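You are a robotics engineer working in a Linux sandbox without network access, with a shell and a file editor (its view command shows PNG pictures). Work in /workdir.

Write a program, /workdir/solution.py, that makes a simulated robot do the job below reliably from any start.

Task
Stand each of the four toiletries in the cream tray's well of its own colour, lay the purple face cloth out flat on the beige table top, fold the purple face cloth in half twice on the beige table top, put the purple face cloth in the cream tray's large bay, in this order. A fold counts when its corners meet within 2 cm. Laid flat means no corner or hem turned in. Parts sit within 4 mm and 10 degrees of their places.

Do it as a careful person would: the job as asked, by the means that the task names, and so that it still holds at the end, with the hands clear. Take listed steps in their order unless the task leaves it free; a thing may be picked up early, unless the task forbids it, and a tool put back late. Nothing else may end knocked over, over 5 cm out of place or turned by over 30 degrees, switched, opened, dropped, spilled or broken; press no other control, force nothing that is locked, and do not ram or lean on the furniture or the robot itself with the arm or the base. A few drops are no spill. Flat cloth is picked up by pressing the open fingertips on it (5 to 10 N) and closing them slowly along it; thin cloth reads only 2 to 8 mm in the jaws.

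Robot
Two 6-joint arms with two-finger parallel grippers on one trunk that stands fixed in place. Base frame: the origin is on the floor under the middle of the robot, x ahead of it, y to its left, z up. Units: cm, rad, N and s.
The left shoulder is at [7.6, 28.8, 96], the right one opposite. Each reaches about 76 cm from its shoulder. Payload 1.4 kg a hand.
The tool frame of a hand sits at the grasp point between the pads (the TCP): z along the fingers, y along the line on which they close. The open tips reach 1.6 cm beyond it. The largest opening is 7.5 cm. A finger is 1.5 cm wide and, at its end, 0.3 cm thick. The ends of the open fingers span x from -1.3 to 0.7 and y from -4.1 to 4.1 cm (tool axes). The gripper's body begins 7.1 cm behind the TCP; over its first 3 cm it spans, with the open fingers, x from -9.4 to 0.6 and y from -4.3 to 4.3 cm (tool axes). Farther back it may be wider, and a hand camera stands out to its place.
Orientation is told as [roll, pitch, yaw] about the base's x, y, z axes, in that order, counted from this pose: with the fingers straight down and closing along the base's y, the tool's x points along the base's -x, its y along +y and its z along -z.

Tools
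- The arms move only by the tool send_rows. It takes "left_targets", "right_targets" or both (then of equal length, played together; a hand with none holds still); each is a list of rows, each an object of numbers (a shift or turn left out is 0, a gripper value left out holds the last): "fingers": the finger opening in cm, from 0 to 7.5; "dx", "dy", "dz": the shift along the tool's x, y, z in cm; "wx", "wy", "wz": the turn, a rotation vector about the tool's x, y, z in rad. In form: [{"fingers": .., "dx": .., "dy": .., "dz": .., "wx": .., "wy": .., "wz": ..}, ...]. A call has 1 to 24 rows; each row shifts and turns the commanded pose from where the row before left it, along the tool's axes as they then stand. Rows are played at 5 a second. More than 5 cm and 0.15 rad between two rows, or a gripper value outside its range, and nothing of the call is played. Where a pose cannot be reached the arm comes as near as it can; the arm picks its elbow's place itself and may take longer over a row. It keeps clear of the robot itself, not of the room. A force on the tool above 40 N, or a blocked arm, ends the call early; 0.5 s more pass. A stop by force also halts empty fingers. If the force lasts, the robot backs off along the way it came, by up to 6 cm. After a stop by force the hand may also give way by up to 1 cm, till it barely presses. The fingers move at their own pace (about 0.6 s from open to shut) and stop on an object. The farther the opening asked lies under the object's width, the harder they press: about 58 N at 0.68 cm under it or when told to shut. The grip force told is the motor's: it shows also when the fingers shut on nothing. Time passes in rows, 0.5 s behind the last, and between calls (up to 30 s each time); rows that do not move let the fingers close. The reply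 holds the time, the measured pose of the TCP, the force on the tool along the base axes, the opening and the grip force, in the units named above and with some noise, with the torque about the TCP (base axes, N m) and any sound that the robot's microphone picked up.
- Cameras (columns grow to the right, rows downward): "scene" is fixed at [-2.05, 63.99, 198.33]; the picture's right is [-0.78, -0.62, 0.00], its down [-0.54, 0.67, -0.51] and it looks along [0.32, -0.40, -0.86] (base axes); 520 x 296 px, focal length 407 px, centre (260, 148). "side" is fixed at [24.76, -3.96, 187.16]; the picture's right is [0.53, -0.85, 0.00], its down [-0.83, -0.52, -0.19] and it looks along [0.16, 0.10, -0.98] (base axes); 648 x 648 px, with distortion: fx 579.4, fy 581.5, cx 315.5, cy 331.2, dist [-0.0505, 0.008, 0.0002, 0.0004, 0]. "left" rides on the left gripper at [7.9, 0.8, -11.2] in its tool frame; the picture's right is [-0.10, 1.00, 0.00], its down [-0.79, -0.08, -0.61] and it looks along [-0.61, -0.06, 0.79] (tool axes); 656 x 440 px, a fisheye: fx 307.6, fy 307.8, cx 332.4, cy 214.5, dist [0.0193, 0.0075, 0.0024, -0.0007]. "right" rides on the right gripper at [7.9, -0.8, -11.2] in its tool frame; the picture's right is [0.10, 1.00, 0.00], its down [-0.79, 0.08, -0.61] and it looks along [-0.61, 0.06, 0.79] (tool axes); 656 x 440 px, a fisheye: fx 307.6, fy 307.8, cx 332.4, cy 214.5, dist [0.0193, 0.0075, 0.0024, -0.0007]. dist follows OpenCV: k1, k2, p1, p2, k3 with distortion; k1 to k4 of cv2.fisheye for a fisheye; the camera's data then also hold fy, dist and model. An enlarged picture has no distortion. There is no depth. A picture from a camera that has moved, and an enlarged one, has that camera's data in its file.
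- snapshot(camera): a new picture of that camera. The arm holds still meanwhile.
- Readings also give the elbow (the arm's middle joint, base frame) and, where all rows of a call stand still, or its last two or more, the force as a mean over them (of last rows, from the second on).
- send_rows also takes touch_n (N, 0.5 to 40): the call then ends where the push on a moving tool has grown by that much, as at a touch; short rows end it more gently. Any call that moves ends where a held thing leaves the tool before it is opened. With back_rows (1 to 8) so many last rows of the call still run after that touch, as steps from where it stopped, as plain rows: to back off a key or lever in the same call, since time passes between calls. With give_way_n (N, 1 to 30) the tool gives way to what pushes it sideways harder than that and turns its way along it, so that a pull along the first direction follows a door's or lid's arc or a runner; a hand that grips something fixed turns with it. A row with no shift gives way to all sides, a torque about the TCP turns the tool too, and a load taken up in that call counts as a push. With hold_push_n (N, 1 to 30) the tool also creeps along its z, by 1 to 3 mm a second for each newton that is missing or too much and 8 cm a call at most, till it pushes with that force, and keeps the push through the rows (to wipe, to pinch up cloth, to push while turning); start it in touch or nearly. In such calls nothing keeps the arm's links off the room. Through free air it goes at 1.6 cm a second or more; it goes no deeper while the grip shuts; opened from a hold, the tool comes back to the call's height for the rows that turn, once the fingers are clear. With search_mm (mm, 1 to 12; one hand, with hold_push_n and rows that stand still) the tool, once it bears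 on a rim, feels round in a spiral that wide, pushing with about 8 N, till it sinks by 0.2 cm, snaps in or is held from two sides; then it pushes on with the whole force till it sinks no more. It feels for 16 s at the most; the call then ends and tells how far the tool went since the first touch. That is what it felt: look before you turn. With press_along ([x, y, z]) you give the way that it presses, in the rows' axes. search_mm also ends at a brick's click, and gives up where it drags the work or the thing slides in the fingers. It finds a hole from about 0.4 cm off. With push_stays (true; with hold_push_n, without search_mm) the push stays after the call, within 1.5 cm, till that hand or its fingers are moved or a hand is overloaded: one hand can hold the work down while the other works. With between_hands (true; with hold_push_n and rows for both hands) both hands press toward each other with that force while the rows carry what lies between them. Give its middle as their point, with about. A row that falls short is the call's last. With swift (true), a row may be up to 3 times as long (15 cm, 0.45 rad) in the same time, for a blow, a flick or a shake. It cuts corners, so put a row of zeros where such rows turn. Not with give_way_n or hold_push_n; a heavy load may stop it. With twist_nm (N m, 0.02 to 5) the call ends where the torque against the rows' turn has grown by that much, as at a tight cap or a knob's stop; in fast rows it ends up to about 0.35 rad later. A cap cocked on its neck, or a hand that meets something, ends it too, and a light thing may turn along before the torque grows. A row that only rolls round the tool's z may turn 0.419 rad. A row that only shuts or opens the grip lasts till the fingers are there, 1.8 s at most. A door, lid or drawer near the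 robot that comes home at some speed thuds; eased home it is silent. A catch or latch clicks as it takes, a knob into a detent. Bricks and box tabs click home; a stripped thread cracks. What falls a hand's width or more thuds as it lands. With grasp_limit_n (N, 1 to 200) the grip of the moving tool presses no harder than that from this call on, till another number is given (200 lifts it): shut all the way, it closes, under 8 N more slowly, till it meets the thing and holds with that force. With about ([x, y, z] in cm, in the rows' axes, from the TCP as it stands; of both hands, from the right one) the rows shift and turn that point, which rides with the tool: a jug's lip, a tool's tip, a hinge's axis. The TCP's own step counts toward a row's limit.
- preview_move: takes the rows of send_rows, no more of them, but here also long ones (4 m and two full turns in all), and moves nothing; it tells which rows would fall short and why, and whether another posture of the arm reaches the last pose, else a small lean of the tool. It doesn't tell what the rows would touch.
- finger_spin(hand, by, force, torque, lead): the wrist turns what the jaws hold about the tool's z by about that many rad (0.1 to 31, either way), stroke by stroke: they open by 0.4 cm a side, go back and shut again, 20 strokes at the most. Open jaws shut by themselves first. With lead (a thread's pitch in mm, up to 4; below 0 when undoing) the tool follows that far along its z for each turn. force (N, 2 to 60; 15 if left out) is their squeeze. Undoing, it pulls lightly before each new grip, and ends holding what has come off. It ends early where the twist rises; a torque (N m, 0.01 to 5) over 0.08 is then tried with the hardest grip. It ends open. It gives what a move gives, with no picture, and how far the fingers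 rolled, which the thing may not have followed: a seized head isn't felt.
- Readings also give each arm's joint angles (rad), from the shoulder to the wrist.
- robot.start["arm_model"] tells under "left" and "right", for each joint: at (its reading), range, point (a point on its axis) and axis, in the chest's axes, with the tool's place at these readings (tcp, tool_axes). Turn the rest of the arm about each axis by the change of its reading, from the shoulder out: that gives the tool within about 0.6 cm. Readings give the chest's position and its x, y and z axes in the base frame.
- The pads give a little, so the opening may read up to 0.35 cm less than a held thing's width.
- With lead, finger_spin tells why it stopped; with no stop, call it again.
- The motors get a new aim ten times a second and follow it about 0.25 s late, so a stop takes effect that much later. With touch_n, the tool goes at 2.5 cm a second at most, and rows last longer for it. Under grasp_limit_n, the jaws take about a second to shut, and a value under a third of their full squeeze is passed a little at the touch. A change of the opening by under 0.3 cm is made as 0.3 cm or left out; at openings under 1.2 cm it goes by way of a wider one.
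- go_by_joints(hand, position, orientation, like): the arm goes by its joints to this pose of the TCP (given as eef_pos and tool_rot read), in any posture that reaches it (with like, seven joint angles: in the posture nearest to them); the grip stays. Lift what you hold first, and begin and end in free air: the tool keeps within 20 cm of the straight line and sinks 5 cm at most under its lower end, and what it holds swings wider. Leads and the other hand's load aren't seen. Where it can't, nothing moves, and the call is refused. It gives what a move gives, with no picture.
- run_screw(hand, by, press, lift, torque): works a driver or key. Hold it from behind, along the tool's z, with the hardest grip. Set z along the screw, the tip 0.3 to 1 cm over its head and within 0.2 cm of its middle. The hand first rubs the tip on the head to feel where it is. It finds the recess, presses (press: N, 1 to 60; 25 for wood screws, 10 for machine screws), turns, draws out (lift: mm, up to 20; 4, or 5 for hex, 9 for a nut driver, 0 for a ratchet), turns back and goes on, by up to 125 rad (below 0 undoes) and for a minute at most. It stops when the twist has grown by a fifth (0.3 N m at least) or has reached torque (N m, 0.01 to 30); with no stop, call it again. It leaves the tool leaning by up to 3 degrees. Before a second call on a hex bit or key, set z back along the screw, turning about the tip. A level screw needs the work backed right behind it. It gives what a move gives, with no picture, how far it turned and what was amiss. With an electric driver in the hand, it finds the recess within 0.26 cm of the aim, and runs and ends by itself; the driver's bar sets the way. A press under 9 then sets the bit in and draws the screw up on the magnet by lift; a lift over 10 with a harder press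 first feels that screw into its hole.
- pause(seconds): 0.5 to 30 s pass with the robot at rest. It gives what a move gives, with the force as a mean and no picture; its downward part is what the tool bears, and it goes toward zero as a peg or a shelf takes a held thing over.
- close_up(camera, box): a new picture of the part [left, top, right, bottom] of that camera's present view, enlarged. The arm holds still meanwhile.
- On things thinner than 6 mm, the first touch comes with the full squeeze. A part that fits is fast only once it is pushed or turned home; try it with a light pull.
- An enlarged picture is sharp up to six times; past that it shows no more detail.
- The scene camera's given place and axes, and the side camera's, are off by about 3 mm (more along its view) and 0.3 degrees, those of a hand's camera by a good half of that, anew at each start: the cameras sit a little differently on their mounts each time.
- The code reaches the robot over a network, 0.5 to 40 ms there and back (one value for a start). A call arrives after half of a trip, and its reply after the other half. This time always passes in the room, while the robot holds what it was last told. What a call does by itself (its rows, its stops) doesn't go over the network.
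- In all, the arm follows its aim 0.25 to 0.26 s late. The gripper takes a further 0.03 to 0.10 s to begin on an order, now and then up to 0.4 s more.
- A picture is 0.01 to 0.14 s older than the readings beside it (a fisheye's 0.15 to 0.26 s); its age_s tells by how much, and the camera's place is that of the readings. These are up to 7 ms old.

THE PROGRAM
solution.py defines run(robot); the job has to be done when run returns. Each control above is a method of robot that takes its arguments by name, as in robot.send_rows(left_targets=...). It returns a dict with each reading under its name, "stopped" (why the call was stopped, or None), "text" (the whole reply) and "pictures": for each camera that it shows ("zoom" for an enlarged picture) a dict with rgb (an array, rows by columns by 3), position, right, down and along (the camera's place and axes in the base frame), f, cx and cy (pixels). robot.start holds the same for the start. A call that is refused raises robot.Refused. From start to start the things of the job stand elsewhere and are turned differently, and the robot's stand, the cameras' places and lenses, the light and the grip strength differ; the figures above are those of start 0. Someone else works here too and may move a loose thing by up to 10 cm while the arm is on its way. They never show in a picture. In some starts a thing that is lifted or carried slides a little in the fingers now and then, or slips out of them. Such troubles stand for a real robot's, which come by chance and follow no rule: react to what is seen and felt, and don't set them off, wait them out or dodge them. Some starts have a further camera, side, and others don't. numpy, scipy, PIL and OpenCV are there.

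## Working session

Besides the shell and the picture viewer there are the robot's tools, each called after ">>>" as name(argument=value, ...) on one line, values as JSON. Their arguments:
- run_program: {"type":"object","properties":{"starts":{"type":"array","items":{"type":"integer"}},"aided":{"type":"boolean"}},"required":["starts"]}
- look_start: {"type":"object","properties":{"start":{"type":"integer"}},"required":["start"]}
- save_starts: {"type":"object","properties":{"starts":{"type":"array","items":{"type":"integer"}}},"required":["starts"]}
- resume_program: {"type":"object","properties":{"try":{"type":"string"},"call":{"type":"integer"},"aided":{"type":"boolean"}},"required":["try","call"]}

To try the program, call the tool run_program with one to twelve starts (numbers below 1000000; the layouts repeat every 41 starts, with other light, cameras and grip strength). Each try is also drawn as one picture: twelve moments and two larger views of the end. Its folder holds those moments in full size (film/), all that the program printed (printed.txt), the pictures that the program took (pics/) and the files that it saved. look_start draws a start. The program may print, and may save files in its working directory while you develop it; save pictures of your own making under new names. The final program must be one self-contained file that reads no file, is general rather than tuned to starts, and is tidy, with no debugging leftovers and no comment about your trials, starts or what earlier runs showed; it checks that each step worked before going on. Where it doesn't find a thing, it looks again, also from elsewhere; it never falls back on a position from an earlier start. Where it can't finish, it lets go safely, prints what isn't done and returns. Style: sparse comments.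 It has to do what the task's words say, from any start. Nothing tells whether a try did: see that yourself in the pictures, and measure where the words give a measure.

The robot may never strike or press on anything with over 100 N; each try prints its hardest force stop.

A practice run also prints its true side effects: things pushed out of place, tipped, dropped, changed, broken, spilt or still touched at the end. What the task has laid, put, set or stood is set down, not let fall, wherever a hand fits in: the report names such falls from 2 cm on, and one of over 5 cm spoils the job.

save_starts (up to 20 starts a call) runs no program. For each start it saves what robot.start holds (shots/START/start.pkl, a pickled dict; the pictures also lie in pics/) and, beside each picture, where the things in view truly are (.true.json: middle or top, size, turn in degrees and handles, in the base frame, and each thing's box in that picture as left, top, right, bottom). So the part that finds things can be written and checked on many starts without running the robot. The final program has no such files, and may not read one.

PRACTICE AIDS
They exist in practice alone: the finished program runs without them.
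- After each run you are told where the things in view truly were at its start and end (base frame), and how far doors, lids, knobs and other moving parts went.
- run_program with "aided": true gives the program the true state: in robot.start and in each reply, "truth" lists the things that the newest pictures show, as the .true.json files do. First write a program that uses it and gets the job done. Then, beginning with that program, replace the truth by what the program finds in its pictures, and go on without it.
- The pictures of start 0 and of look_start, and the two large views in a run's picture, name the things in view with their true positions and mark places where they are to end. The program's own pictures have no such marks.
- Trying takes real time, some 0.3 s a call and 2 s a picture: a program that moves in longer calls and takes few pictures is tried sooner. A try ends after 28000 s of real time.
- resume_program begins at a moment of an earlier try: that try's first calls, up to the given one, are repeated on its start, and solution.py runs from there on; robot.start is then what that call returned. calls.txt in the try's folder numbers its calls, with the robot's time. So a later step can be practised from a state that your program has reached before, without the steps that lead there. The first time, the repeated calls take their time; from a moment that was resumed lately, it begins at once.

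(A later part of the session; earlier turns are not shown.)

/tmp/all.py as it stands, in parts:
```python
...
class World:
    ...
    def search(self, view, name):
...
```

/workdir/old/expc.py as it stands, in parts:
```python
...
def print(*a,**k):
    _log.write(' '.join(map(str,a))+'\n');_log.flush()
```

```bash
cd /workdir; ls runs/078_start499 | grep -E "^o.*(png|jpg)" | tr '\n' ' '; cd runs; for r in 499 532 523 516; do echo "== $r"; grep -E "OUTLINE" 078_start$r/log.txt | tail -14 | sed -e 's/  */ /g' | cut -c1-170 | awk '{k=$0; sub(/^.*open [^ ]* /,"",k); sub(/ call.*/,"",k); if(k!=p) print; p=k}'; done
```

```text
== 499
163.8 OUTLINE 1 seen 1.0 area 0.38 open 0.37 [[62.3, -11.1, 74.3], [73.2, -6.5, 74.3], [59.2, -22.8, 74.3], [47.5, -8.0, 74.4]] call 106
219.8 OUTLINE 5 seen 1.0 area 0.98 open 0.96 [[58.4, 12.7, 74.3], [55.0, -17.0, 74.3], [27.5, -12.4, 74.5], [30.0, 15.9, 74.4]] call 137
253.3 OUTLINE 6 seen 1.0 area 0.56 open 0.52 [[34.8, 17.2, 74.4], [34.9, -12.5, 74.5], [33.8, -14.0, 74.3], [33.0, 15.5, 74.9]] call 151
293.2 OUTLINE 7 seen 0.99 area 0.36 open 0.33 [[66.3, 16.7, 76.3], [62.5, 10.2, 74.3], [55.7, 16.1, 74.3], [46.1, 16.3, 74.4]] call 173
344.0 OUTLINE 9 seen 0.99 area 0.38 open 0.34 [[54.3, 10.8, 77.1], [50.9, 7.6, 74.3], [44.5, 8.3, 74.4], [39.8, -4.1, 75.1]] call 204
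378.0 OUTLINE 12 seen 0.98 area 0.53 open 0.47 [[39.8, 1.5, 74.8], [51.2, 20.2, 74.6], [40.7, 2.8, 74.5], [61.8, -15.5, 76.6]] call 225
408.4 OUTLINE 15 seen 1.0 area 0.99 open 0.97 [[28.2, 17.7, 74.6], [57.0, 18.8, 74.3], [56.4, -11.0, 74.3], [27.7, -10.1, 75.3]] call 240
437.6 OUTLINE 16 seen 1.0 area 0.54 open 0.52 [[38.0, 17.1, 74.5], [40.1, 17.1, 74.3], [39.1, -12.6, 74.5], [39.1, -12.2, 75.8]] call 253
478.5 OUTLINE 17 seen 1.0 area 0.91 open 0.88 [[29.6, 17.1, 74.3], [52.8, 17.1, 74.4], [54.4, -12.6, 74.3], [29.6, -11.8, 74.7]] call 275
509.1 OUTLINE 20 seen 1.0 area 0.92 open 0.9 [[29.7, 16.9, 75.1], [53.2, 17.6, 74.4], [54.4, -12.2, 74.3], [29.4, -11.5, 75.1]] call 291
536.6 OUTLINE 23 seen 1.0 area 0.91 open 0.89 [[33.3, 17.7, 74.8], [56.3, 15.6, 74.3], [57.1, -12.4, 74.3], [32.1, -11.9, 75.2]] call 307
576.1 OUTLINE 27 seen 1.0 area 0.96 open 0.93 [[29.7, 16.5, 75.1], [59.1, 15.2, 74.3], [53.3, -13.9, 74.3], [27.3, -11.1, 74.4]] call 329
== 532
256.9 OUTLINE 1 seen 1.0 area 0.41 open 0.38 [[65.3, -17.5, 74.3], [74.9, -10.8, 74.3], [64.9, -31.8, 74.3], [50.3, -19.4, 74.4]] call 165
305.6 OUTLINE 4 seen 1.0 area 0.58 open 0.56 [[59.5, -4.7, 74.3], [68.9, -19.8, 74.3], [41.1, -10.2, 74.3], [44.8, 7.9, 74.3]] call 189
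329.3 OUTLINE 7 seen 1.0 area 0.37 open 0.35 [[63.1, -24.0, 74.3], [40.6, -21.1, 75.5], [53.2, -11.3, 75.0], [48.2, -31.7, 74.3]] call 202
368.9 OUTLINE 10 seen 1.0 area 0.59 open 0.58 [[51.6, -8.7, 74.6], [29.3, 10.3, 75.2], [41.7, -11.0, 74.3], [28.0, -23.5, 74.9]] call 226
396.3 OUTLINE 13 seen 0.97 area 1.0 open 0.97 [[58.4, -22.4, 74.5], [58.6, 6.3, 74.3], [30.3, 5.4, 74.9], [29.3, -24.1, 74.3]] call 241
433.0 OUTLINE 14 seen 1.0 area 0.52 open 0.5 [[32.6, -21.3, 74.3], [34.8, 8.4, 74.5], [34.8, 8.7, 75.5], [33.6, -20.7, 74.9]] call 255
466.4 OUTLINE 15 seen 1.0 area 0.96 open 0.94 [[53.9, -28.2, 74.4], [57.7, 1.3, 74.3], [28.6, 5.5, 74.5], [28.1, -23.7, 74.3]] call 274
511.2 OUTLINE 19 seen 1.0 area 0.96 open 0.9 [[31.3, -25.2, 74.4], [61.0, -22.9, 74.4], [56.4, 5.0, 74.3], [32.1, 4.5, 74.3]] call 300
552.4 OUTLINE 23 seen 1.0 area 0.93 open 0.88 [[27.5, -23.0, 74.3], [50.4, -22.2, 74.3], [50.5, 7.0, 74.3], [26.2, 5.0, 74.3]] call 322
584.1 OUTLINE 26 seen 0.98 area 0.94 open 0.89 [[33.0, -23.7, 74.3], [57.3, -23.0, 74.3], [56.9, 6.0, 74.5], [32.9, 6.1, 74.3]] call 338
== 523
392.0 OUTLINE 1 seen 1.0 area 0.37 open 0.37 [[64.1, -15.0, 74.3], [75.5, -12.0, 74.3], [56.8, -24.5, 74.3], [51.2, -6.9, 74.4]] call 214
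416.8 OUTLINE 3 seen 0.96 area 0.72 open 0.7 [[52.9, 3.7, 74.3], [66.3, -5.3, 74.3], [37.0, -8.6, 74.6], [38.4, 20.5, 74.3]] call 226
444.4 OUTLINE 6 seen 1.0 area 1.01 open 0.98 [[56.6, 22.2, 74.3], [58.1, -7.4, 74.4], [28.7, -6.7, 74.9], [28.6, 22.1, 74.3]] call 242
477.5 OUTLINE 7 seen 1.0 area 0.54 open 0.51 [[33.6, 22.6, 74.5], [34.5, -7.2, 74.3], [33.3, -7.4, 75.1], [33.4, 22.3, 75.0]] call 256
517.1 OUTLINE 8 seen 1.0 area 0.54 open 0.51 [[33.2, 22.1, 74.4], [31.0, -6.3, 74.3], [29.4, -6.5, 75.0], [29.2, 22.2, 74.3]] call 278
557.7 OUTLINE 9 seen 1.0 area 0.91 open 0.88 [[52.7, 21.1, 74.4], [51.3, -8.2, 74.3], [28.2, -6.6, 74.4], [29.8, 22.3, 74.3]] call 300
585.5 OUTLINE 12 seen 1.0 area 0.9 open 0.88 [[54.4, 21.7, 74.4], [55.2, -4.9, 74.3], [33.0, -8.3, 74.4], [32.4, 21.5, 74.3]] call 316
== 516
232.3 OUTLINE 3 seen 1.0 area 0.76 open 0.74 [[46.3, 4.4, 74.3], [53.0, -10.8, 74.3], [24.0, -4.9, 74.4], [34.4, 22.6, 75.6]] call 152
267.0 OUTLINE 6 seen 0.93 area 0.76 open 0.71 [[44.7, 8.0, 74.3], [46.8, -8.7, 74.3], [33.1, 16.8, 74.3], [58.7, 31.0, 74.3]] call 171
297.4 OUTLINE 9 seen 1.0 area 0.98 open 0.9 [[54.7, -0.6, 74.3], [28.3, -1.1, 74.3], [27.2, 27.3, 74.7], [53.4, 29.2, 74.3]] call 187
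329.5 OUTLINE 10 seen 1.0 area 0.55 open 0.52 [[31.9, -2.0, 74.7], [33.3, -2.0, 74.9], [33.1, 27.3, 75.2], [31.3, 27.7, 74.5]] call 200
369.3 OUTLINE 11 seen 1.0 area 0.96 open 0.9 [[55.3, -1.7, 74.3], [29.0, -1.3, 74.3], [28.3, 27.1, 74.4], [51.9, 27.8, 74.3]] call 222
426.9 OUTLINE 15 seen 1.0 area 0.57 open 0.53 [[55.1, -2.7, 74.3], [29.6, -2.9, 74.3], [43.0, -3.3, 76.3], [53.1, 17.1, 78.9]] call 249
475.2 OUTLINE 19 seen 1.0 area 0.59 open 0.56 [[54.8, 0.4, 74.3], [29.4, 4.3, 74.3], [42.7, 6.3, 75.8], [55.5, 26.2, 78.1]] call 274
518.6 OUTLINE 22 seen 1.0 area 0.53 open 0.51 [[47.6, 0.6, 74.3], [35.2, 23.6, 77.2], [37.1, 13.1, 75.8], [56.7, 24.7, 78.1]] call 296
565.6 OUTLINE 26 seen 1.0 area 0.92 open 0.89 [[27.4, -2.5, 74.3], [33.6, 22.3, 75.6], [46.8, 33.5, 74.3], [52.9, 6.3, 74.3]] call 319
602.5 OUTLINE 28 seen 0.88 area 0.42 open 0.38 [[41.0, 19.1, 74.3], [61.9, 20.3, 77.8], [48.3, 2.3, 79.9], [61.0, 15.3, 74.6]] call 334
```

```bash
cd /workdir; grep -E "carry|TROUBLE|seated| load |bottles|BOTTLES" runs/078_start521/log.txt | sed -e 's/  */ /g' | cut -c1-200 | tail -60
```

```text
 16.2 carry 13 pink left [34.16 41.58 74.4 ] [0. 0. 1.] 0.0
 42.3 load pink off [-0.53 4.05] z 80.96 tilt [0.14 0.54] moved [ 0.06 -0.01 -0.21] share [0.52 0.86 1. 0. ] true [-0.44 3.92] [81.2, 86.3] 1
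 58.2 seated 39 pink [ 0.06 -0.07 0.03] [0.17 0. 1. 0.9 ]
 58.2 carry 39 green left [26.47 40.2 74.4 ] [0. 0. 1.] 5.0
 81.3 load green off [0.95 0.49] z 80.34 tilt [1.22 0.01] moved [-0.02 -0.01 0.13] share [0.56 0.71 0.78 0. ] true [1.04 0.55] [80.3, 87.8] 2
114.2 TROUBLE 67 stopped on the way: stopped in row 6 (left hand): the force on the tool passed its limit at 40 N (the readings are from after the stop); the commanded 
119.6 load green off [ 8.43 -33.81] z 76.58 tilt [ 1.35 -1.37] moved [ 0.01 -0.02 0. ] share [0.33 1. 1. 0. ] true [ 8.34 -33.75] [76.6, 84.1] 2
126.1 carry 75 green left [26.25 40.47 74.4 ] [0. 0. 1.] 5.0
138.2 load green off [2.02 1.08] z 77.7 tilt [-17.68 -6.89] moved [ 0.86 0.35 -2.02] share [1. 0.43 1. 0. ] true [1.14 0.85] [79.8, 87.3] 1
171.7 load green off [3.27 1.72] z 81.7 tilt [-1.96 -2.51] moved [ 0.1 -0.01 0.27] share [0.75 1. 1. 0. ] true [4.24 1.75] [83.2, 91.2] 20
200.3 load green off [3.02 0.52] z 81.54 tilt [-0.06 -0.03] moved [0.05 0.01 0.17] share [1. 0.79 1. 0. ] true [4.04 0.75] [82.9, 90.8] 22
225.6 load green off [2.4 1.28] z 81.56 tilt [ 2.18 -1.05] moved [-0.04 0.01 -0.02] share [0.96 0.64 1. 0. ] true [3.64 1.45] [82.9, 90.9] 24
255.3 load green off [3.21 1.48] z 81.62 tilt [-1.25 -0.29] moved [-0.01 0.06 0.2 ] share [1. 1. 1. 0.] true [4.14 1.95] [82.8, 90.8] 21
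286.8 TROUBLE 157 the green one does not go into its well 
292.1 load green off [ 8.86 -33.73] z 76.48 tilt [-0.69 -1.75] moved [-0. -0. 0.12] share [1. 1. 1. 0.] true [ 9.54 -32.85] [77.5, 85.4] 20
298.6 carry 165 orange left [41.58 43.04 74.4 ] [0. 0. 1.] 15.0
320.0 load orange off [2.46 0.34] z 80.19 tilt [-0.7 1.06] moved [-0.07 -0.05 0.2 ] share [0.73 1. 1. 0. ] true [2.17 0.38] [80.2, 90.2] 1
323.0 TROUBLE 175 a hand falls short: None 
329.5 load orange off [-12.71 -30.97] z 76.93 tilt [-0.17 -0.33] moved [ 0.13 -0.05 -0.07] share [0.64 1. 1. 0. ] true [-12.83 -30.92] [77.0, 87.0] 1
335.8 carry 184 orange left [41.55 43.06 74.4 ] [0. 0. 1.] 10.0
348.3 load orange off [1.57 1.7 ] z 80.24 tilt [-0.18 1.1 ] moved [ 0.04 -0.13 0.18] share [0.67 0.79 1. 0. ] true [1.27 1.68] [80.3, 90.3] 1
362.0 seated 206 orange [ 0.36 0.03 -0.08] [0.38 0. 1. 0.54]
362.0 carry 206 blue left [49.11 44.25 74.4 ] [0. 0. 1.] 20.0
369.9 TROUBLE 209 the blue one is not where it was 
383.6 carry 215 green left [32.2 10.15 75.4 ] [-0.87 0.5 0. ] 22.2
411.1 load green off [ 5.99 -30.32] z 78.23 tilt [-48.98 29.36] moved [-0.02 0.04 -0.14] share [1. 0. 1. 0.] true [ 2.94 -28.35] [76.5, 80.6] 89
417.9 carry 231 green right [30.85 15.2 75.4 ] [-0.5 -0.87 0. ] 10.95
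443.6 load green off [ 4.5 -25.83] z 77.97 tilt [-27.96 -49.48] moved [-0.39 -0.27 -0.42] share [0.9 0.22 1. 0. ] true [ 2.94 -28.75] [76.8, 80.7] 90
450.4 carry 245 green right [32. 6. 74.] [0. 0. 1.] 40.85
466.2 load green off [ 4.38 -33.83] z 76.76 tilt [11.4 -8.64] moved [-1.2 0.79 0.38] share [0. 0. 0.67 0. ] true [ 5.54 -34.65] [76.4, 83.9] 2
472.8 carry 258 green left [26.39 40.48 74.4 ] [0. 0. 1.] 10.0
498.4 load green off [0.15 1.31] z 80.02 tilt [-0.37 1.8 ] moved [-0. 0.06 0.06] share [0.56 1. 1. 0. ] true [0.04 1.15] [80.3, 87.7] 1
516.4 seated 288 green [ 0.16 0.04 -0.17] [0.29 0. 1. 0.5 ]
516.4 carry 288 blue left [35. 6. 74.] [0. 0. 1.] 34.45
534.0 load blue off [-14.83 -37.46] z 76.8 tilt [ 1.44 -1.22] moved [-0.08 0.11 0.29] share [0.86 1. 0. 0. ] true [-14.51 -37.76] [76.5, 87.8] 5
541.0 carry 302 blue left [49.14 44.19 74.4 ] [0. 0. 1.] 10.0
557.1 load blue off [2.88 0.74] z 80.55 tilt [-0.12 0.29] moved [-0.08 -0.05 0.28] share [0.94 1. 1. 0. ] true [2.69 0.64] [80.4, 91.4] 1
566.0 seated 319 blue [ 0.09 -0.09 -0.11] [0.33 0. 1. 0.92]
569.0 seated 321 blue [ 0.04 -0.07 -0.1 ] [0.53 0. 1. 1. ]
569.0 seated 321 green [ 0.14 -0.12 -0.08] [0. 0. 1. 1.]
569.0 seated 321 orange [ 0.22 -0.09 -0.01] [0.5 0. 1. 0.96]
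569.0 seated 321 pink [-1.25 -0.58 1.74] [0.46 0. 1. 0.04]
572.0 seated 323 pink [-0.38 -1.01 -0.23] [0.42 0. 0.86 0.06]
576.4 seated 325 pink [-0.89 0.23 -0.24] [0.38 0. 0.57 0.04]
576.4 BOTTLES 325 {'blue': ([-0.1, -0.1], 74.4), 'orange': ([0.1, -0.0], 74.4), 'pink': ([3.1, 2.6], 74.2), 'green': ([0.0, 0.1], 74.4)}
643.2 seated 363 blue [ 0.05 -0.08 -0.1 ] [0.5 0. 1. 0.96]
643.2 seated 363 green [ 0.12 -0.1 -0.06] [0.04 0. 1. 1. ]
643.2 seated 363 orange [ 0.21 -0.1 -0.01] [0.43 0. 1. 0.91]
643.2 seated 363 pink [-1.28 -0.61 1.79] [0.58 0. 1. 0.04]
646.2 seated 365 pink [-0.35 -1.03 -0.22] [0.25 0. 0.86 0.11]
650.6 seated 367 pink [-0.9 0.27 -0.21] [0.33 0. 0.57 0.17]
```

```bash
cd /workdir; grep -n -A3 "kind == 'stretch'" src/x_trace.py; awk '$1>440 && $1<510' runs/078_start499/log.txt | grep -vE "still|look|close" | sed -e 's/  */ /g' | cut -c1-210 | sed -n 8,44p; sed -n 128,143p src/d_find.py
```

```text
453.4 send 262 [('r', 2, [41.13, -8.28, 76.54], 0.0, [1.0, 1.0, 1.0])] 
453.4 PINCH [('r', 0.0, [0.4, 0.1, 74.9], [1.0, 1.0, 1.0], 1, 0)]
454.5 send 263 [('r', 3, [40.87, -8.42, 78.58], 3.2, [0.0, 0.0, -1.0])] 
456.0 send 264 [('r', 5, [41.17, -8.15, 76.49], 3.2, [0.0, 0.0, 2.0])] 
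461.7 send 265 [('r', 2, [41.25, -7.62, 76.52], 0.5, [0.0, 0.0, 2.0])] 
461.7 PINCH [('r', 0.5, [0.5, 0.8, 74.9], [0.0, 0.0, 2.0], 1, 0)]
465.7 send 266 [('l', 17, [60.65, 12.88, 108.03], 0.42, [-6.0, 1.0, -4.0]), ('r', 17, [60.71, -8.16, 109.09], 0.5, [6.0, 2.0, 4.0])] 
466.7 send 267 [('l', 2, [60.65, 13.63, 107.94], 0.42, [9.0, -3.0, 4.0]), ('r', 2, [60.53, -8.63, 109.19], 0.5, [-4.0, 0.0, -2.0])] 
466.7 stretch 267 22.35 21.53 False
467.6 send 268 [('l', 2, [60.63, 13.83, 108.04], 0.42, [2.0, -3.0, 1.0]), ('r', 2, [60.54, -8.88, 108.66], 0.5, [4.0, 4.0, 1.0])] 
467.6 stretch 268 24.35 21.92 False
469.4 send 269 [('l', 6, [60.81, 13.57, 104.06], 0.42, [-2.0, 0.0, -1.0]), ('r', 6, [60.72, -8.61, 104.74], 0.5, [1.0, 1.0, 1.0])] 
473.9 send 270 [('l', 20, [32.55, 13.35, 76.46], 0.42, [2.0, -1.0, 1.0]), ('r', 20, [32.72, -7.86, 76.83], 0.5, [1.0, 1.0, -1.0])] 
475.0 send 271 [('l', 2, [32.51, 13.54, 76.44], 3.52, [1.0, -0.0, 0.0]), ('r', 2, [32.43, -8.16, 76.9], 3.5, [1.0, 0.0, -0.0])] 
476.4 send 272 [('l', 4, [32.33, 13.72, 83.19], 3.52, [2.0, -0.0, -3.0]), ('r', 4, [32.41, -8.01, 84.1], 3.5, [1.0, 1.0, -1.0])] 
478.5 send 273 [('l', 7, [33.47, 16.97, 100.77], 7.5, [-0.0, -0.0, -2.0]), ('r', 7, [33.57, -11.96, 101.0], 7.5, [-0.0, 0.0, -0.0])] 
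478.5 OUTLINE 17 seen 1.0 area 0.91 open 0.88 [[29.6, 17.1, 74.3], [52.8, 17.1, 74.4], [54.4, -12.6, 74.3], [29.6, -11.8, 74.7]] call 275
478.5 shape 275 [26.32 27.49 28.67 29.53] [0.15 0.24 0.18 0.07] 0.91
478.5 STAGE 275 0 None 1 [23.2, 24.8, 28.9, 29.7, 37.1, 38.7] [[29.6, 17.1, 74.3], [52.8, 17.1, 74.4], [54.4, -12.6, 74.3], [29.6, -11.8, 74.7]]
482.4 send 276 [('l', 8, [30.8, 16.19, 83.04], 7.5, [-1.0, 1.0, 1.0]), ('r', 8, [30.89, -11.2, 82.94], 7.5, [-1.0, -2.0, 1.0])] 
484.2 send 279 [('l', 3, [30.69, 15.93, 78.65], 3.5, [-2.0, 1.0, 0.0]), ('r', 3, [30.64, -10.61, 78.68], 3.5, [0.0, 0.0, 1.0])] 
485.9 send 280 [('l', 6, [30.75, 15.8, 75.62], 3.48, [0.0, 0.0, 13.0]), ('r', 6, [30.6, -10.39, 75.83], 3.5, [1.0, 0.0, 14.0])] 
491.6 send 281 [('l', 2, [30.63, 15.45, 75.62], 0.35, [-1.0, 0.0, 14.0]), ('r', 2, [30.63, -10.28, 75.83], 0.6, [1.0, 0.0, 14.0])] 
491.6 PINCH [('l', 0.35, [-0.0, -0.4, 74.0], [-1.0, 0.0, 14.0], -30, 0), ('r', 0.6, [0.0, 0.3, 74.2], [1.0, 0.0, 14.0], 38, 0)]
496.2 send 282 [('l', 20, [60.55, 14.68, 108.35], 0.35, [-2.0, 0.0, -0.0]), ('r', 20, [60.59, -10.02, 107.94], 0.17, [-8.0, -2.0, -4.0])] 
497.1 send 283 [('l', 2, [60.65, 15.56, 107.96], 0.35, [4.0, -1.0, 2.0]), ('r', 2, [60.53, -10.95, 108.1], 0.17, [0.0, 1.0, -0.0])] 
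497.1 stretch 283 26.36 25.49 False
498.1 send 284 [('l', 2, [60.51, 16.08, 107.93], 0.35, [-0.0, -0.0, -3.0]), ('r', 2, [60.58, -11.41, 107.66], 0.17, [3.0, 2.0, 1.0])] 
498.1 stretch 284 28.36 26.47 False
499.8 send 285 [('l', 6, [60.55, 15.78, 105.51], 0.35, [0.0, 0.0, -0.0]), ('r', 6, [60.75, -11.13, 105.43], 0.17, [-1.0, 0.0, 0.0])] 
504.6 send 286 [('l', 21, [31.09, 15.68, 76.32], 0.33, [1.0, -1.0, -0.0]), ('r', 21, [31.07, -10.45, 76.3], 0.17, [2.0, 0.0, 0.0])] 
505.7 send 287 [('l', 2, [30.97, 15.81, 76.37], 3.52, [0.0, -0.0, -0.0]), ('r', 2, [30.78, -10.62, 76.35], 3.48, [1.0, -0.0, 1.0])] 
506.8 send 288 [('l', 3, [30.92, 15.74, 83.22], 3.52, [3.0, -1.0, -3.0]), ('r', 3, [30.5, -10.75, 82.94], 3.48, [-0.0, 0.0, -4.0])] 
509.1 send 289 [('l', 8, [33.5, 17.09, 101.0], 7.5, [-1.0, -0.0, -2.0]), ('r', 8, [33.48, -11.77, 100.97], 7.47, [1.0, 1.0, -0.0])] 
509.1 OUTLINE 20 seen 1.0 area 0.92 open 0.9 [[29.7, 16.9, 75.1], [53.2, 17.6, 74.4], [54.4, -12.2, 74.3], [29.4, -11.5, 75.1]] call 291
509.1 shape 291 [26.15 27.77 28.69 29.72] [0.15 0.15 0.12 0.1 ] 0.92
509.1 STAGE 291 0 None 1 [23.5, 25.0, 28.4, 29.8, 37.6, 38.2] [[29.7, 16.9, 75.1], [53.2, 17.6, 74.4], [54.4, -12.2, 74.3], [29.4, -11.5, 75.1]]


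def sighting(view, colour, world, near=None, radius=45.0):
    """Foot and axis of a toiletry that may stand or lie, or None."""
    found = filter(None, (find_toiletry(view, colour, world, near, radius, lying) for lying in (False, True)))
    paint = paint_of(view, colour, world)
    return max(found, key=lambda at: likeness(view, colour, paint, at[0][None], at[1][None])[0] + 0.2 * at[1][2], default=None)


def is_seated(view, colour, world):
    """Whether the toiletry is seen standing on the floor of its well."""
    seat = world.seat(colour)
    fits = [fit_toiletry(view, colour, seat + up * UP, UP, (0.3, 0.3, 0.3), 0.01, (FLANK, SHOULDER, CAP)) for up in (0, RING_Z - FLOOR_Z)]
    foot, _, shares = max(fits, key=lambda f: f[2].sum() + f[2][SHOULDER])
    trace('seated', None, colour, foot - seat, shares)
    return shares.sum() > 0.9 and norm((foot - seat)[:2]) < 1.0 and foot[2] < seat[2] + 0.9
```

```bash
cd /workdir; sed -n 1,142p src/k_fold.py; cat > dev/f1stat.py <<'E'
import sys,re,glob,ast,numpy as np
rows=[]
for f in sorted(sum((glob.glob('runs/%s_*/log.txt'%r) for r in sys.argv[1:]),[])):
    flat=None
    for l in open(f):
        m=re.search(r'STAGE \d+ (\d) (\S+) (\d) \[.*?\] (\[\[.*\]\])',l)
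        if not m: continue
        C=np.array(ast.literal_eval(m[4]))
        if m[1]=='0' and m[2]=='0': flat=C
        elif m[1]=='1' and flat is not None:
            o=np.argsort(flat[:,0]);near=sorted(o[:2],key=lambda i:-flat[i,1]);far=sorted(o[2:],key=lambda i:-flat[i,1])
            d=(C[far]-C[near])[:,:2];rows.append(d.ravel())
            print(f[5:-8],m[2],'side',m[3],d.round(1).tolist(),'z',C[far,2],C[near,2],'x',C[near,0]);flat=None
r=np.array(rows);print(np.median(r,0),r.std(0))
E
python3 dev/f1stat.py 076 077 078
```

```text
def near_and_far(corners):
    """A rectangle's corners as [[near left, near right], [far left, far right]]."""
    pairs = corners[np.argsort(corners[:, 0])].reshape(2, 2, 2)
    return np.array([pair[np.argsort(-pair[:, 1])] for pair in pairs])


class Folder:
    """Folds the flat cloth toward the robot, then sideways."""
    INSET, WIDE, SPLAY = 2.3, 5.4, rad(6)
    # The second fold shortens the outer layer. The first makes up for half of that by pinching askew, which shifts its layers sideways.
    TWIST, OFFSET = rad([-12.5, 12.5]), -0.6
    HANG = [(-20.5, 92.3), (-18.5, 89.6), (-12.5, 84.7), (-7, 79.7), (-2, 76.7), (0, 76.0)]
    # The second fold: its radius, its distance from the lower hems when the hems meet, and the fingertips' last height.
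    RADIUS, LOWER, LAST = 1.9, 15.4, 76.8
    GRIP, BEFORE = 7.2, 6.0
    ARCH = [(0.05, 77.2), (0.2, 81.5), (0.4, 85), (0.58, 86), (0.78, 84.5), (0.92, 81.5), (1, LAST + 2.5)]

    def __init__(self, hands, stower):
        self.hands, self.bot, self.stower = hands, hands.bot, stower

    def first_fold_plan(self, outline, place):
        """({arm: (place to pinch, tool axes)}, the cloth's corners, the fold's last pose, the side to lift next);
        None if the cloth lies unhandily."""
        corners, best = near_and_far(outline.box()[0]), (np.inf,)
        for dy in (0, 1, -1, 2, -2, 3.5, -3.5, 6, -6):
            for cost, end, side in self.fold_places(place[1], dy) if best[0] > 2.2 else ():
                if cost + 0.3 < best[0]:
                    awkward, spots = self.first_grips(corners, end, side)
                    best = min(best, (cost + 0.2 * awkward, spots, corners, end, side), key=lambda plan: plan[0])
        return best[1:] or None

    def fold_places(self, y, dy):
        """(cost, the first fold's last pose, the side to lift next), by how well the second fold will go there; the best first."""
        places = []
        for x, side in itertools.product((45.5, 44.0, 42.5, 48.0, 50.5), (1, 0)):
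            end = np.array([x, y + dy, 0.0])
            room = self.bot.world.clearance(lifted(placed(end, sides([10, CLOTH_SIDE / 2], 12, 0)[0] - [9.5, 0]), 74.5)).min()
            if room > 0.3 or dy == 0:
                folded = placed(end, np.array([[-14.5, 15.5], [-14.5, -15.5], [1, -15.5], [1, 15.5]]))
                cost = min((plan[0] for plan in self.second_fold_plans(folded, side)), default=9)
                places.append((cost + 0.04 * abs(dy) + 0.07 * abs(x - 45.5) + 0.5 * max(0.3 - room, 0), end, side))
        return sorted(places, key=lambda option: option[0])

    def first_grips(self, corners, end, side):
        """(cost, {arm: (place to pinch, tool axes)}) of the grips that take the cloth to the pose `end`."""
        hands, middles, options = self.hands, corners.mean(0), []
        ahead, half = -left_of(unit(middles[0] - middles[1])), norm(middles[0] - middles[1]) / 2 - self.INSET
        closing, laying = bearing(ahead) + self.TWIST[side], [(s, z, 0, self.WIDE) for s, z in self.HANG[:1] + self.HANG[3::2]]
        for arm, outward in zip(self.bot.arms, (1, -1)):
            xy = middles.mean(0) + outward * half * left_of(ahead) + self.OFFSET * ahead
            options.append([])
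            for face in (1, -1):
                costs = hands.leans(arm, xy, toward(closing), face, [(0, 74.5, 0, self.WIDE), (0, 81, 0, self.WIDE)])
                costs += hands.leans(arm, placed(end, [0, outward * half]), toward(end[2]), face, laying)
                options[-1] += [(c, xy, tool(closing + face * np.pi / 2, lean)) for c, lean in zip(costs, LEANS) if np.isfinite(c)]
        for pair in sorted(itertools.product(*options), key=lambda pair: pair[0][0] + pair[1][0]):
            spots = {arm: option[1:] for arm, option in zip(self.bot.arms, pair)}
            if hands.apart({arm: by_tip(lifted(xy, 75), R) for arm, (xy, R) in spots.items()}) > 4.0:
                return pair[0][0] + pair[1][0], spots
        return np.inf, None

    def pinch_middle(self, spots):
        hands = self.hands
        trace('mid', self.bot, spots)
        empty = hands.close_on(spots, self.WIDE)
        trace('mid', self.bot, spots)
        if empty:
            hands.smooth_out(spots, self.WIDE)
            raise Trouble('the fingers catch no cloth')

    def first_fold(self, spots, corners, end, side):
        """Lifts the cloth by the middles of two hems, so that it hangs double, and lays it down so."""
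        bot, hands = self.bot, self.hands
        ahead, views = unit((corners[1] - corners[0]).sum(0)), hands.hover(spots)
        for k, arm in enumerate(bot.arms):
            (near, far), inward = corners[:, k], (2 * k - 1) * left_of(ahead)
            shifts = [hem_shift(views[arm], xy, way) for xy, way in ((near + 5.5 * inward, ahead), (far + 5.5 * inward, -ahead), ((near + far) / 2, inward))]
            a, b, c = (shift or 0.0 for shift in shifts)
            trace('middle', bot, arm.name, shifts)
            if shifts.count(None) > 1 or abs(a + b) > 1.5:
                raise Trouble('the cloth has shifted')
            spots[arm] = (near + far) / 2 + ((a - b) / 2 + self.OFFSET) * ahead + (c + self.INSET) * inward, spots[arm][1]
        self.pinch_middle(spots)
        start = np.r_[(bot.left.tip + bot.right.tip)[:2] / 2, bearing(bot.left.tip - bot.right.tip) - np.pi / 2]
        half = norm(bot.left.tip - bot.right.tip) / 2 + 0.2

        def through(stops):
            ways = {arm: [] for arm in bot.arms}
            for (arm, outward), (pose, s, z) in itertools.product(zip(bot.arms, (1, -1)), stops):
                R = turn((pose[2] - start[2] - self.TWIST[side]) * UP) @ spots[arm][1]
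                R = rolled(R, -outward * left_of(toward(pose[2])), self.SPLAY * np.clip((z - 79) / 6, 0, 1))
                ways[arm].append(by_tip(lifted(placed(pose, [s, outward * half]), z), R))
            return ways

        hands.carry(through([(start, 0, 78), (start, 0, self.HANG[0][1]), (end, *self.HANG[0])]), rest=8)
        hands.carry(through([(end, *stop) for stop in self.HANG[1:]]), 2.0, rest=1)
        bot.grip(bot.arms, 5.0)
        bot.rise({arm: arm.pose[0][2] + 7 for arm in bot.arms}, step=2.5)

    def second_fold_plans(self, corners, side):
        """(cost, arm, place on the hem to lift, way to the other hem, that hem's corners, tool axes), the best first."""
        hands, plans = self.hands, []
        start, end = near_and_far(corners).transpose(1, 0, 2)[[side, 1 - side]]
        scoop = hands.SCOOPS[2]
        edge, way = start[0] + self.GRIP * unit(start[1] - start[0]), unit((end - start).sum(0))
        for arm in self.bot.arms:
            for cost, R in hands.edge_axes(arm, [(edge + scoop.start * way, way)], scoop.opening, scoop.rolls[0]):
                last = hands.reaching(arm, lifted(end.mean(0) - 3 * way, 76.8), facing(R))
                if last and math.cos(facing(R)) > 0 and arm.room(*last, 6.0) > 0.2:
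                    plans.append((cost + math.acos(min(-last[1][2, 2], 1)), arm, edge, way, end, R))
        stowing = self.stower.outlook(np.r_[end, ((start + end) / 2)[::-1]], end[0]) if plans else 0
        return sorted([(cost + 0.5 * stowing, *rest) for cost, *rest in plans], key=lambda plan: plan[0])

    def second_fold(self, plan):
        """Carries one short hem over to the other in an arch, and comes again till the fold lies midway."""
        bot, hands = self.bot, self.hands
        _, arm, edge, way, end, R = plan
        bot.make_way(arm, edge, end[0])
        hands.scoop(arm, edge, way, R, 2)
        start, yaw, along = arm.tip[:2], facing(arm.pose[1]), unit(end[1] - end[0])
        goal, arch = end[0] + (self.GRIP - 0.35) * along - self.BEFORE * way, self.ARCH

        def through(stops):
            return {arm: [hands.carrying(arm, lifted(start + t * (goal - start), z), yaw) for t, z in stops]}

        hem = 0.0
        for attempt in range(4):
            hands.carry(through(arch), rest=2)
            seen = hem_and_fold(bot.look(arm), end[0], -way, along, self.RADIUS)
            if seen is None:
                break
            hem = hem if attempt else seen[0]
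            excess = np.clip(seen[1] - hem - self.LOWER, -2, ((end[0] - goal) @ way - 3.0) / 1.6)
            trace('lower', bot, {arm: seen[1] - hem}, {arm: (arm.tip[:2] - end[0]) @ -way}, seen[0])
            if abs(excess) < 0.5 or attempt == 3:
                break
            goal = goal + 1.6 * excess * way
            arch = [(0.85, 82), (0.6, 85), *self.ARCH[2:]] if excess < 0 else self.ARCH[-2:]
        hands.carry(through([(1, self.LAST)]), rest=1)
        hands.slip_out(arm, 3 * way, 6.0)
076_start410 1 side 0 [[0.9, 1.2], [-1.6, 1.7]] z [74.3 74.5] [74.4 74.6] x [29.3 31.8]
076_start412 1 side 1 [[0.7, -0.6], [1.4, -3.0]] z [74.3 74.8] [74.5 75.4] x [31.9 31. ]
076_start417 1 side 0 [[1.1, 1.4], [0.9, 1.2]] z [74.5 74.3] [74.8 75.6] x [33.4 33.6]
076_start419 1 side 0 [[1.4, 1.1], [0.2, 1.0]] z [74.3 74.3] [74.3 74.5] x [32.2 34.1]
076_start419 1 side 0 [[-1.3, 0.7], [0.4, 0.4]] z [74.3 74.3] [74.9 75.3] x [35.3 33.3]
076_start423 1 side 1 [[0.9, -0.3], [0.8, -0.3]] z [74.3 74.3] [74.7 74.7] x [32.5 32.5]
076_start443 1 side 1 [[0.3, -0.5], [1.5, -0.8]] z [74.5 74.5] [75.7 75.3] x [33.5 31.8]
076_start445 1 side 1 [[-1.2, -1.7], [1.4, -1.7]] z [74.3 74.3] [74.3 74.4] x [33.8 32.9]
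076_start446 1 side 1 [[1.4, -0.4], [0.6, -0.7]] z [74.3 74.3] [74.3 74.7] x [32.  33.3]
076_start448 1 side 1 [[0.8, -0.9], [1.6, -0.8]] z [74.3 74.4] [75.  74.4] x [33. 32.]
077_start110 1 side 1 [[0.8, -1.1], [0.7, -0.6]] z [74.6 74.8] [75.1 74.8] x [33.1 33.6]
077_start156 1 side 1 [[0.6, -0.4], [0.0, -0.2]] z [74.4 74.5] [75.1 75.1] x [35.7 35.6]
077_start47 1 side 1 [[6.5, -3.1], [1.0, -0.2]] z [74.3 74.4] [74.3 74.3] x [32.5 34. ]
077_start52 1 side 1 [[0.1, -0.6], [1.5, -3.0]] z [74.3 74.6] [74.8 74.3] x [32.9 32.7]
077_start69 1 side 1 [[0.5, -0.9], [0.7, -0.5]] z [74.3 74.7] [74.7 75.1] x [33.6 33.2]
077_start70 1 side 1 [[2.1, -0.4], [0.6, -0.6]] z [74.3 74.3] [74.4 74.4] x [33.3 33.6]
077_start72 1 side 1 [[0.3, -1.1], [0.4, -0.7]] z [74.4 74.5] [74.9 75. ] x [32.1 31.2]
077_start74 1 side 1 [[0.5, -0.7], [1.0, -1.0]] z [74.4 74.5] [75.4 75.4] x [35.7 34.6]
077_start88 1 side 1 [[-0.1, -0.5], [-1.6, -0.2]] z [74.3 74.8] [74.7 74.9] x [34.3 34.7]
078_start493 None side 0 [[1.4, 1.3], [1.3, 1.5]] z [74.4 74.3] [74.4 74.4] x [33.4 33.4]
078_start493 1 side 0 [[-1.7, 0.5], [-1.2, 0.7]] z [74.7 74.3] [75.4 75. ] x [34.7 34.5]
078_start497 1 side 1 [[1.1, -1.4], [1.3, -1.4]] z [74.3 74.5] [74.3 74.5] x [38.3 38.4]
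078_start499 None side 0 [[1.8, 1.7], [1.1, 1.5]] z [74.4 74.5] [74.9 74.3] x [33.  33.8]
078_start499 1 side 1 [[2.1, 0.0], [0.0, -0.4]] z [74.3 74.5] [74.5 75.8] x [38.  39.1]
078_start503 1 side 1 [[0.6, -4.8], [0.8, -0.9]] z [75.  74.3] [74.3 74.3] x [33.5 33.4]
078_start507 1 side 1 [[0.3, -1.1], [0.8, -1.0]] z [74.3 74.5] [74.8 75.5] x [33.7 32.3]
078_start516 1 side 0 [[-1.8, 0.4], [-1.4, 0.0]] z [74.5 74.7] [75.2 74.9] x [33.1 33.3]
078_start518 1 side 1 [[0.6, -1.1], [0.6, -0.5]] z [74.3 74.8] [74.7 75.5] x [33.7 33.1]
078_start523 1 side 0 [[0.2, 0.3], [1.2, 0.2]] z [74.5 74.3] [75.  75.1] x [33.4 33.3]
078_start531 1 side 0 [[0.2, 0.9], [-0.8, 1.0]] z [74.9 74.7] [75.1 75. ] x [33.6 34.3]
078_start532 1 side 1 [[0.0, -0.3], [-1.0, -0.6]] z [74.5 74.3] [75.5 74.9] x [34.8 33.6]
[ 0.6 -0.4  0.7 -0.5] [1.4238565  1.29962774 0.94724531 1.11048358]
```

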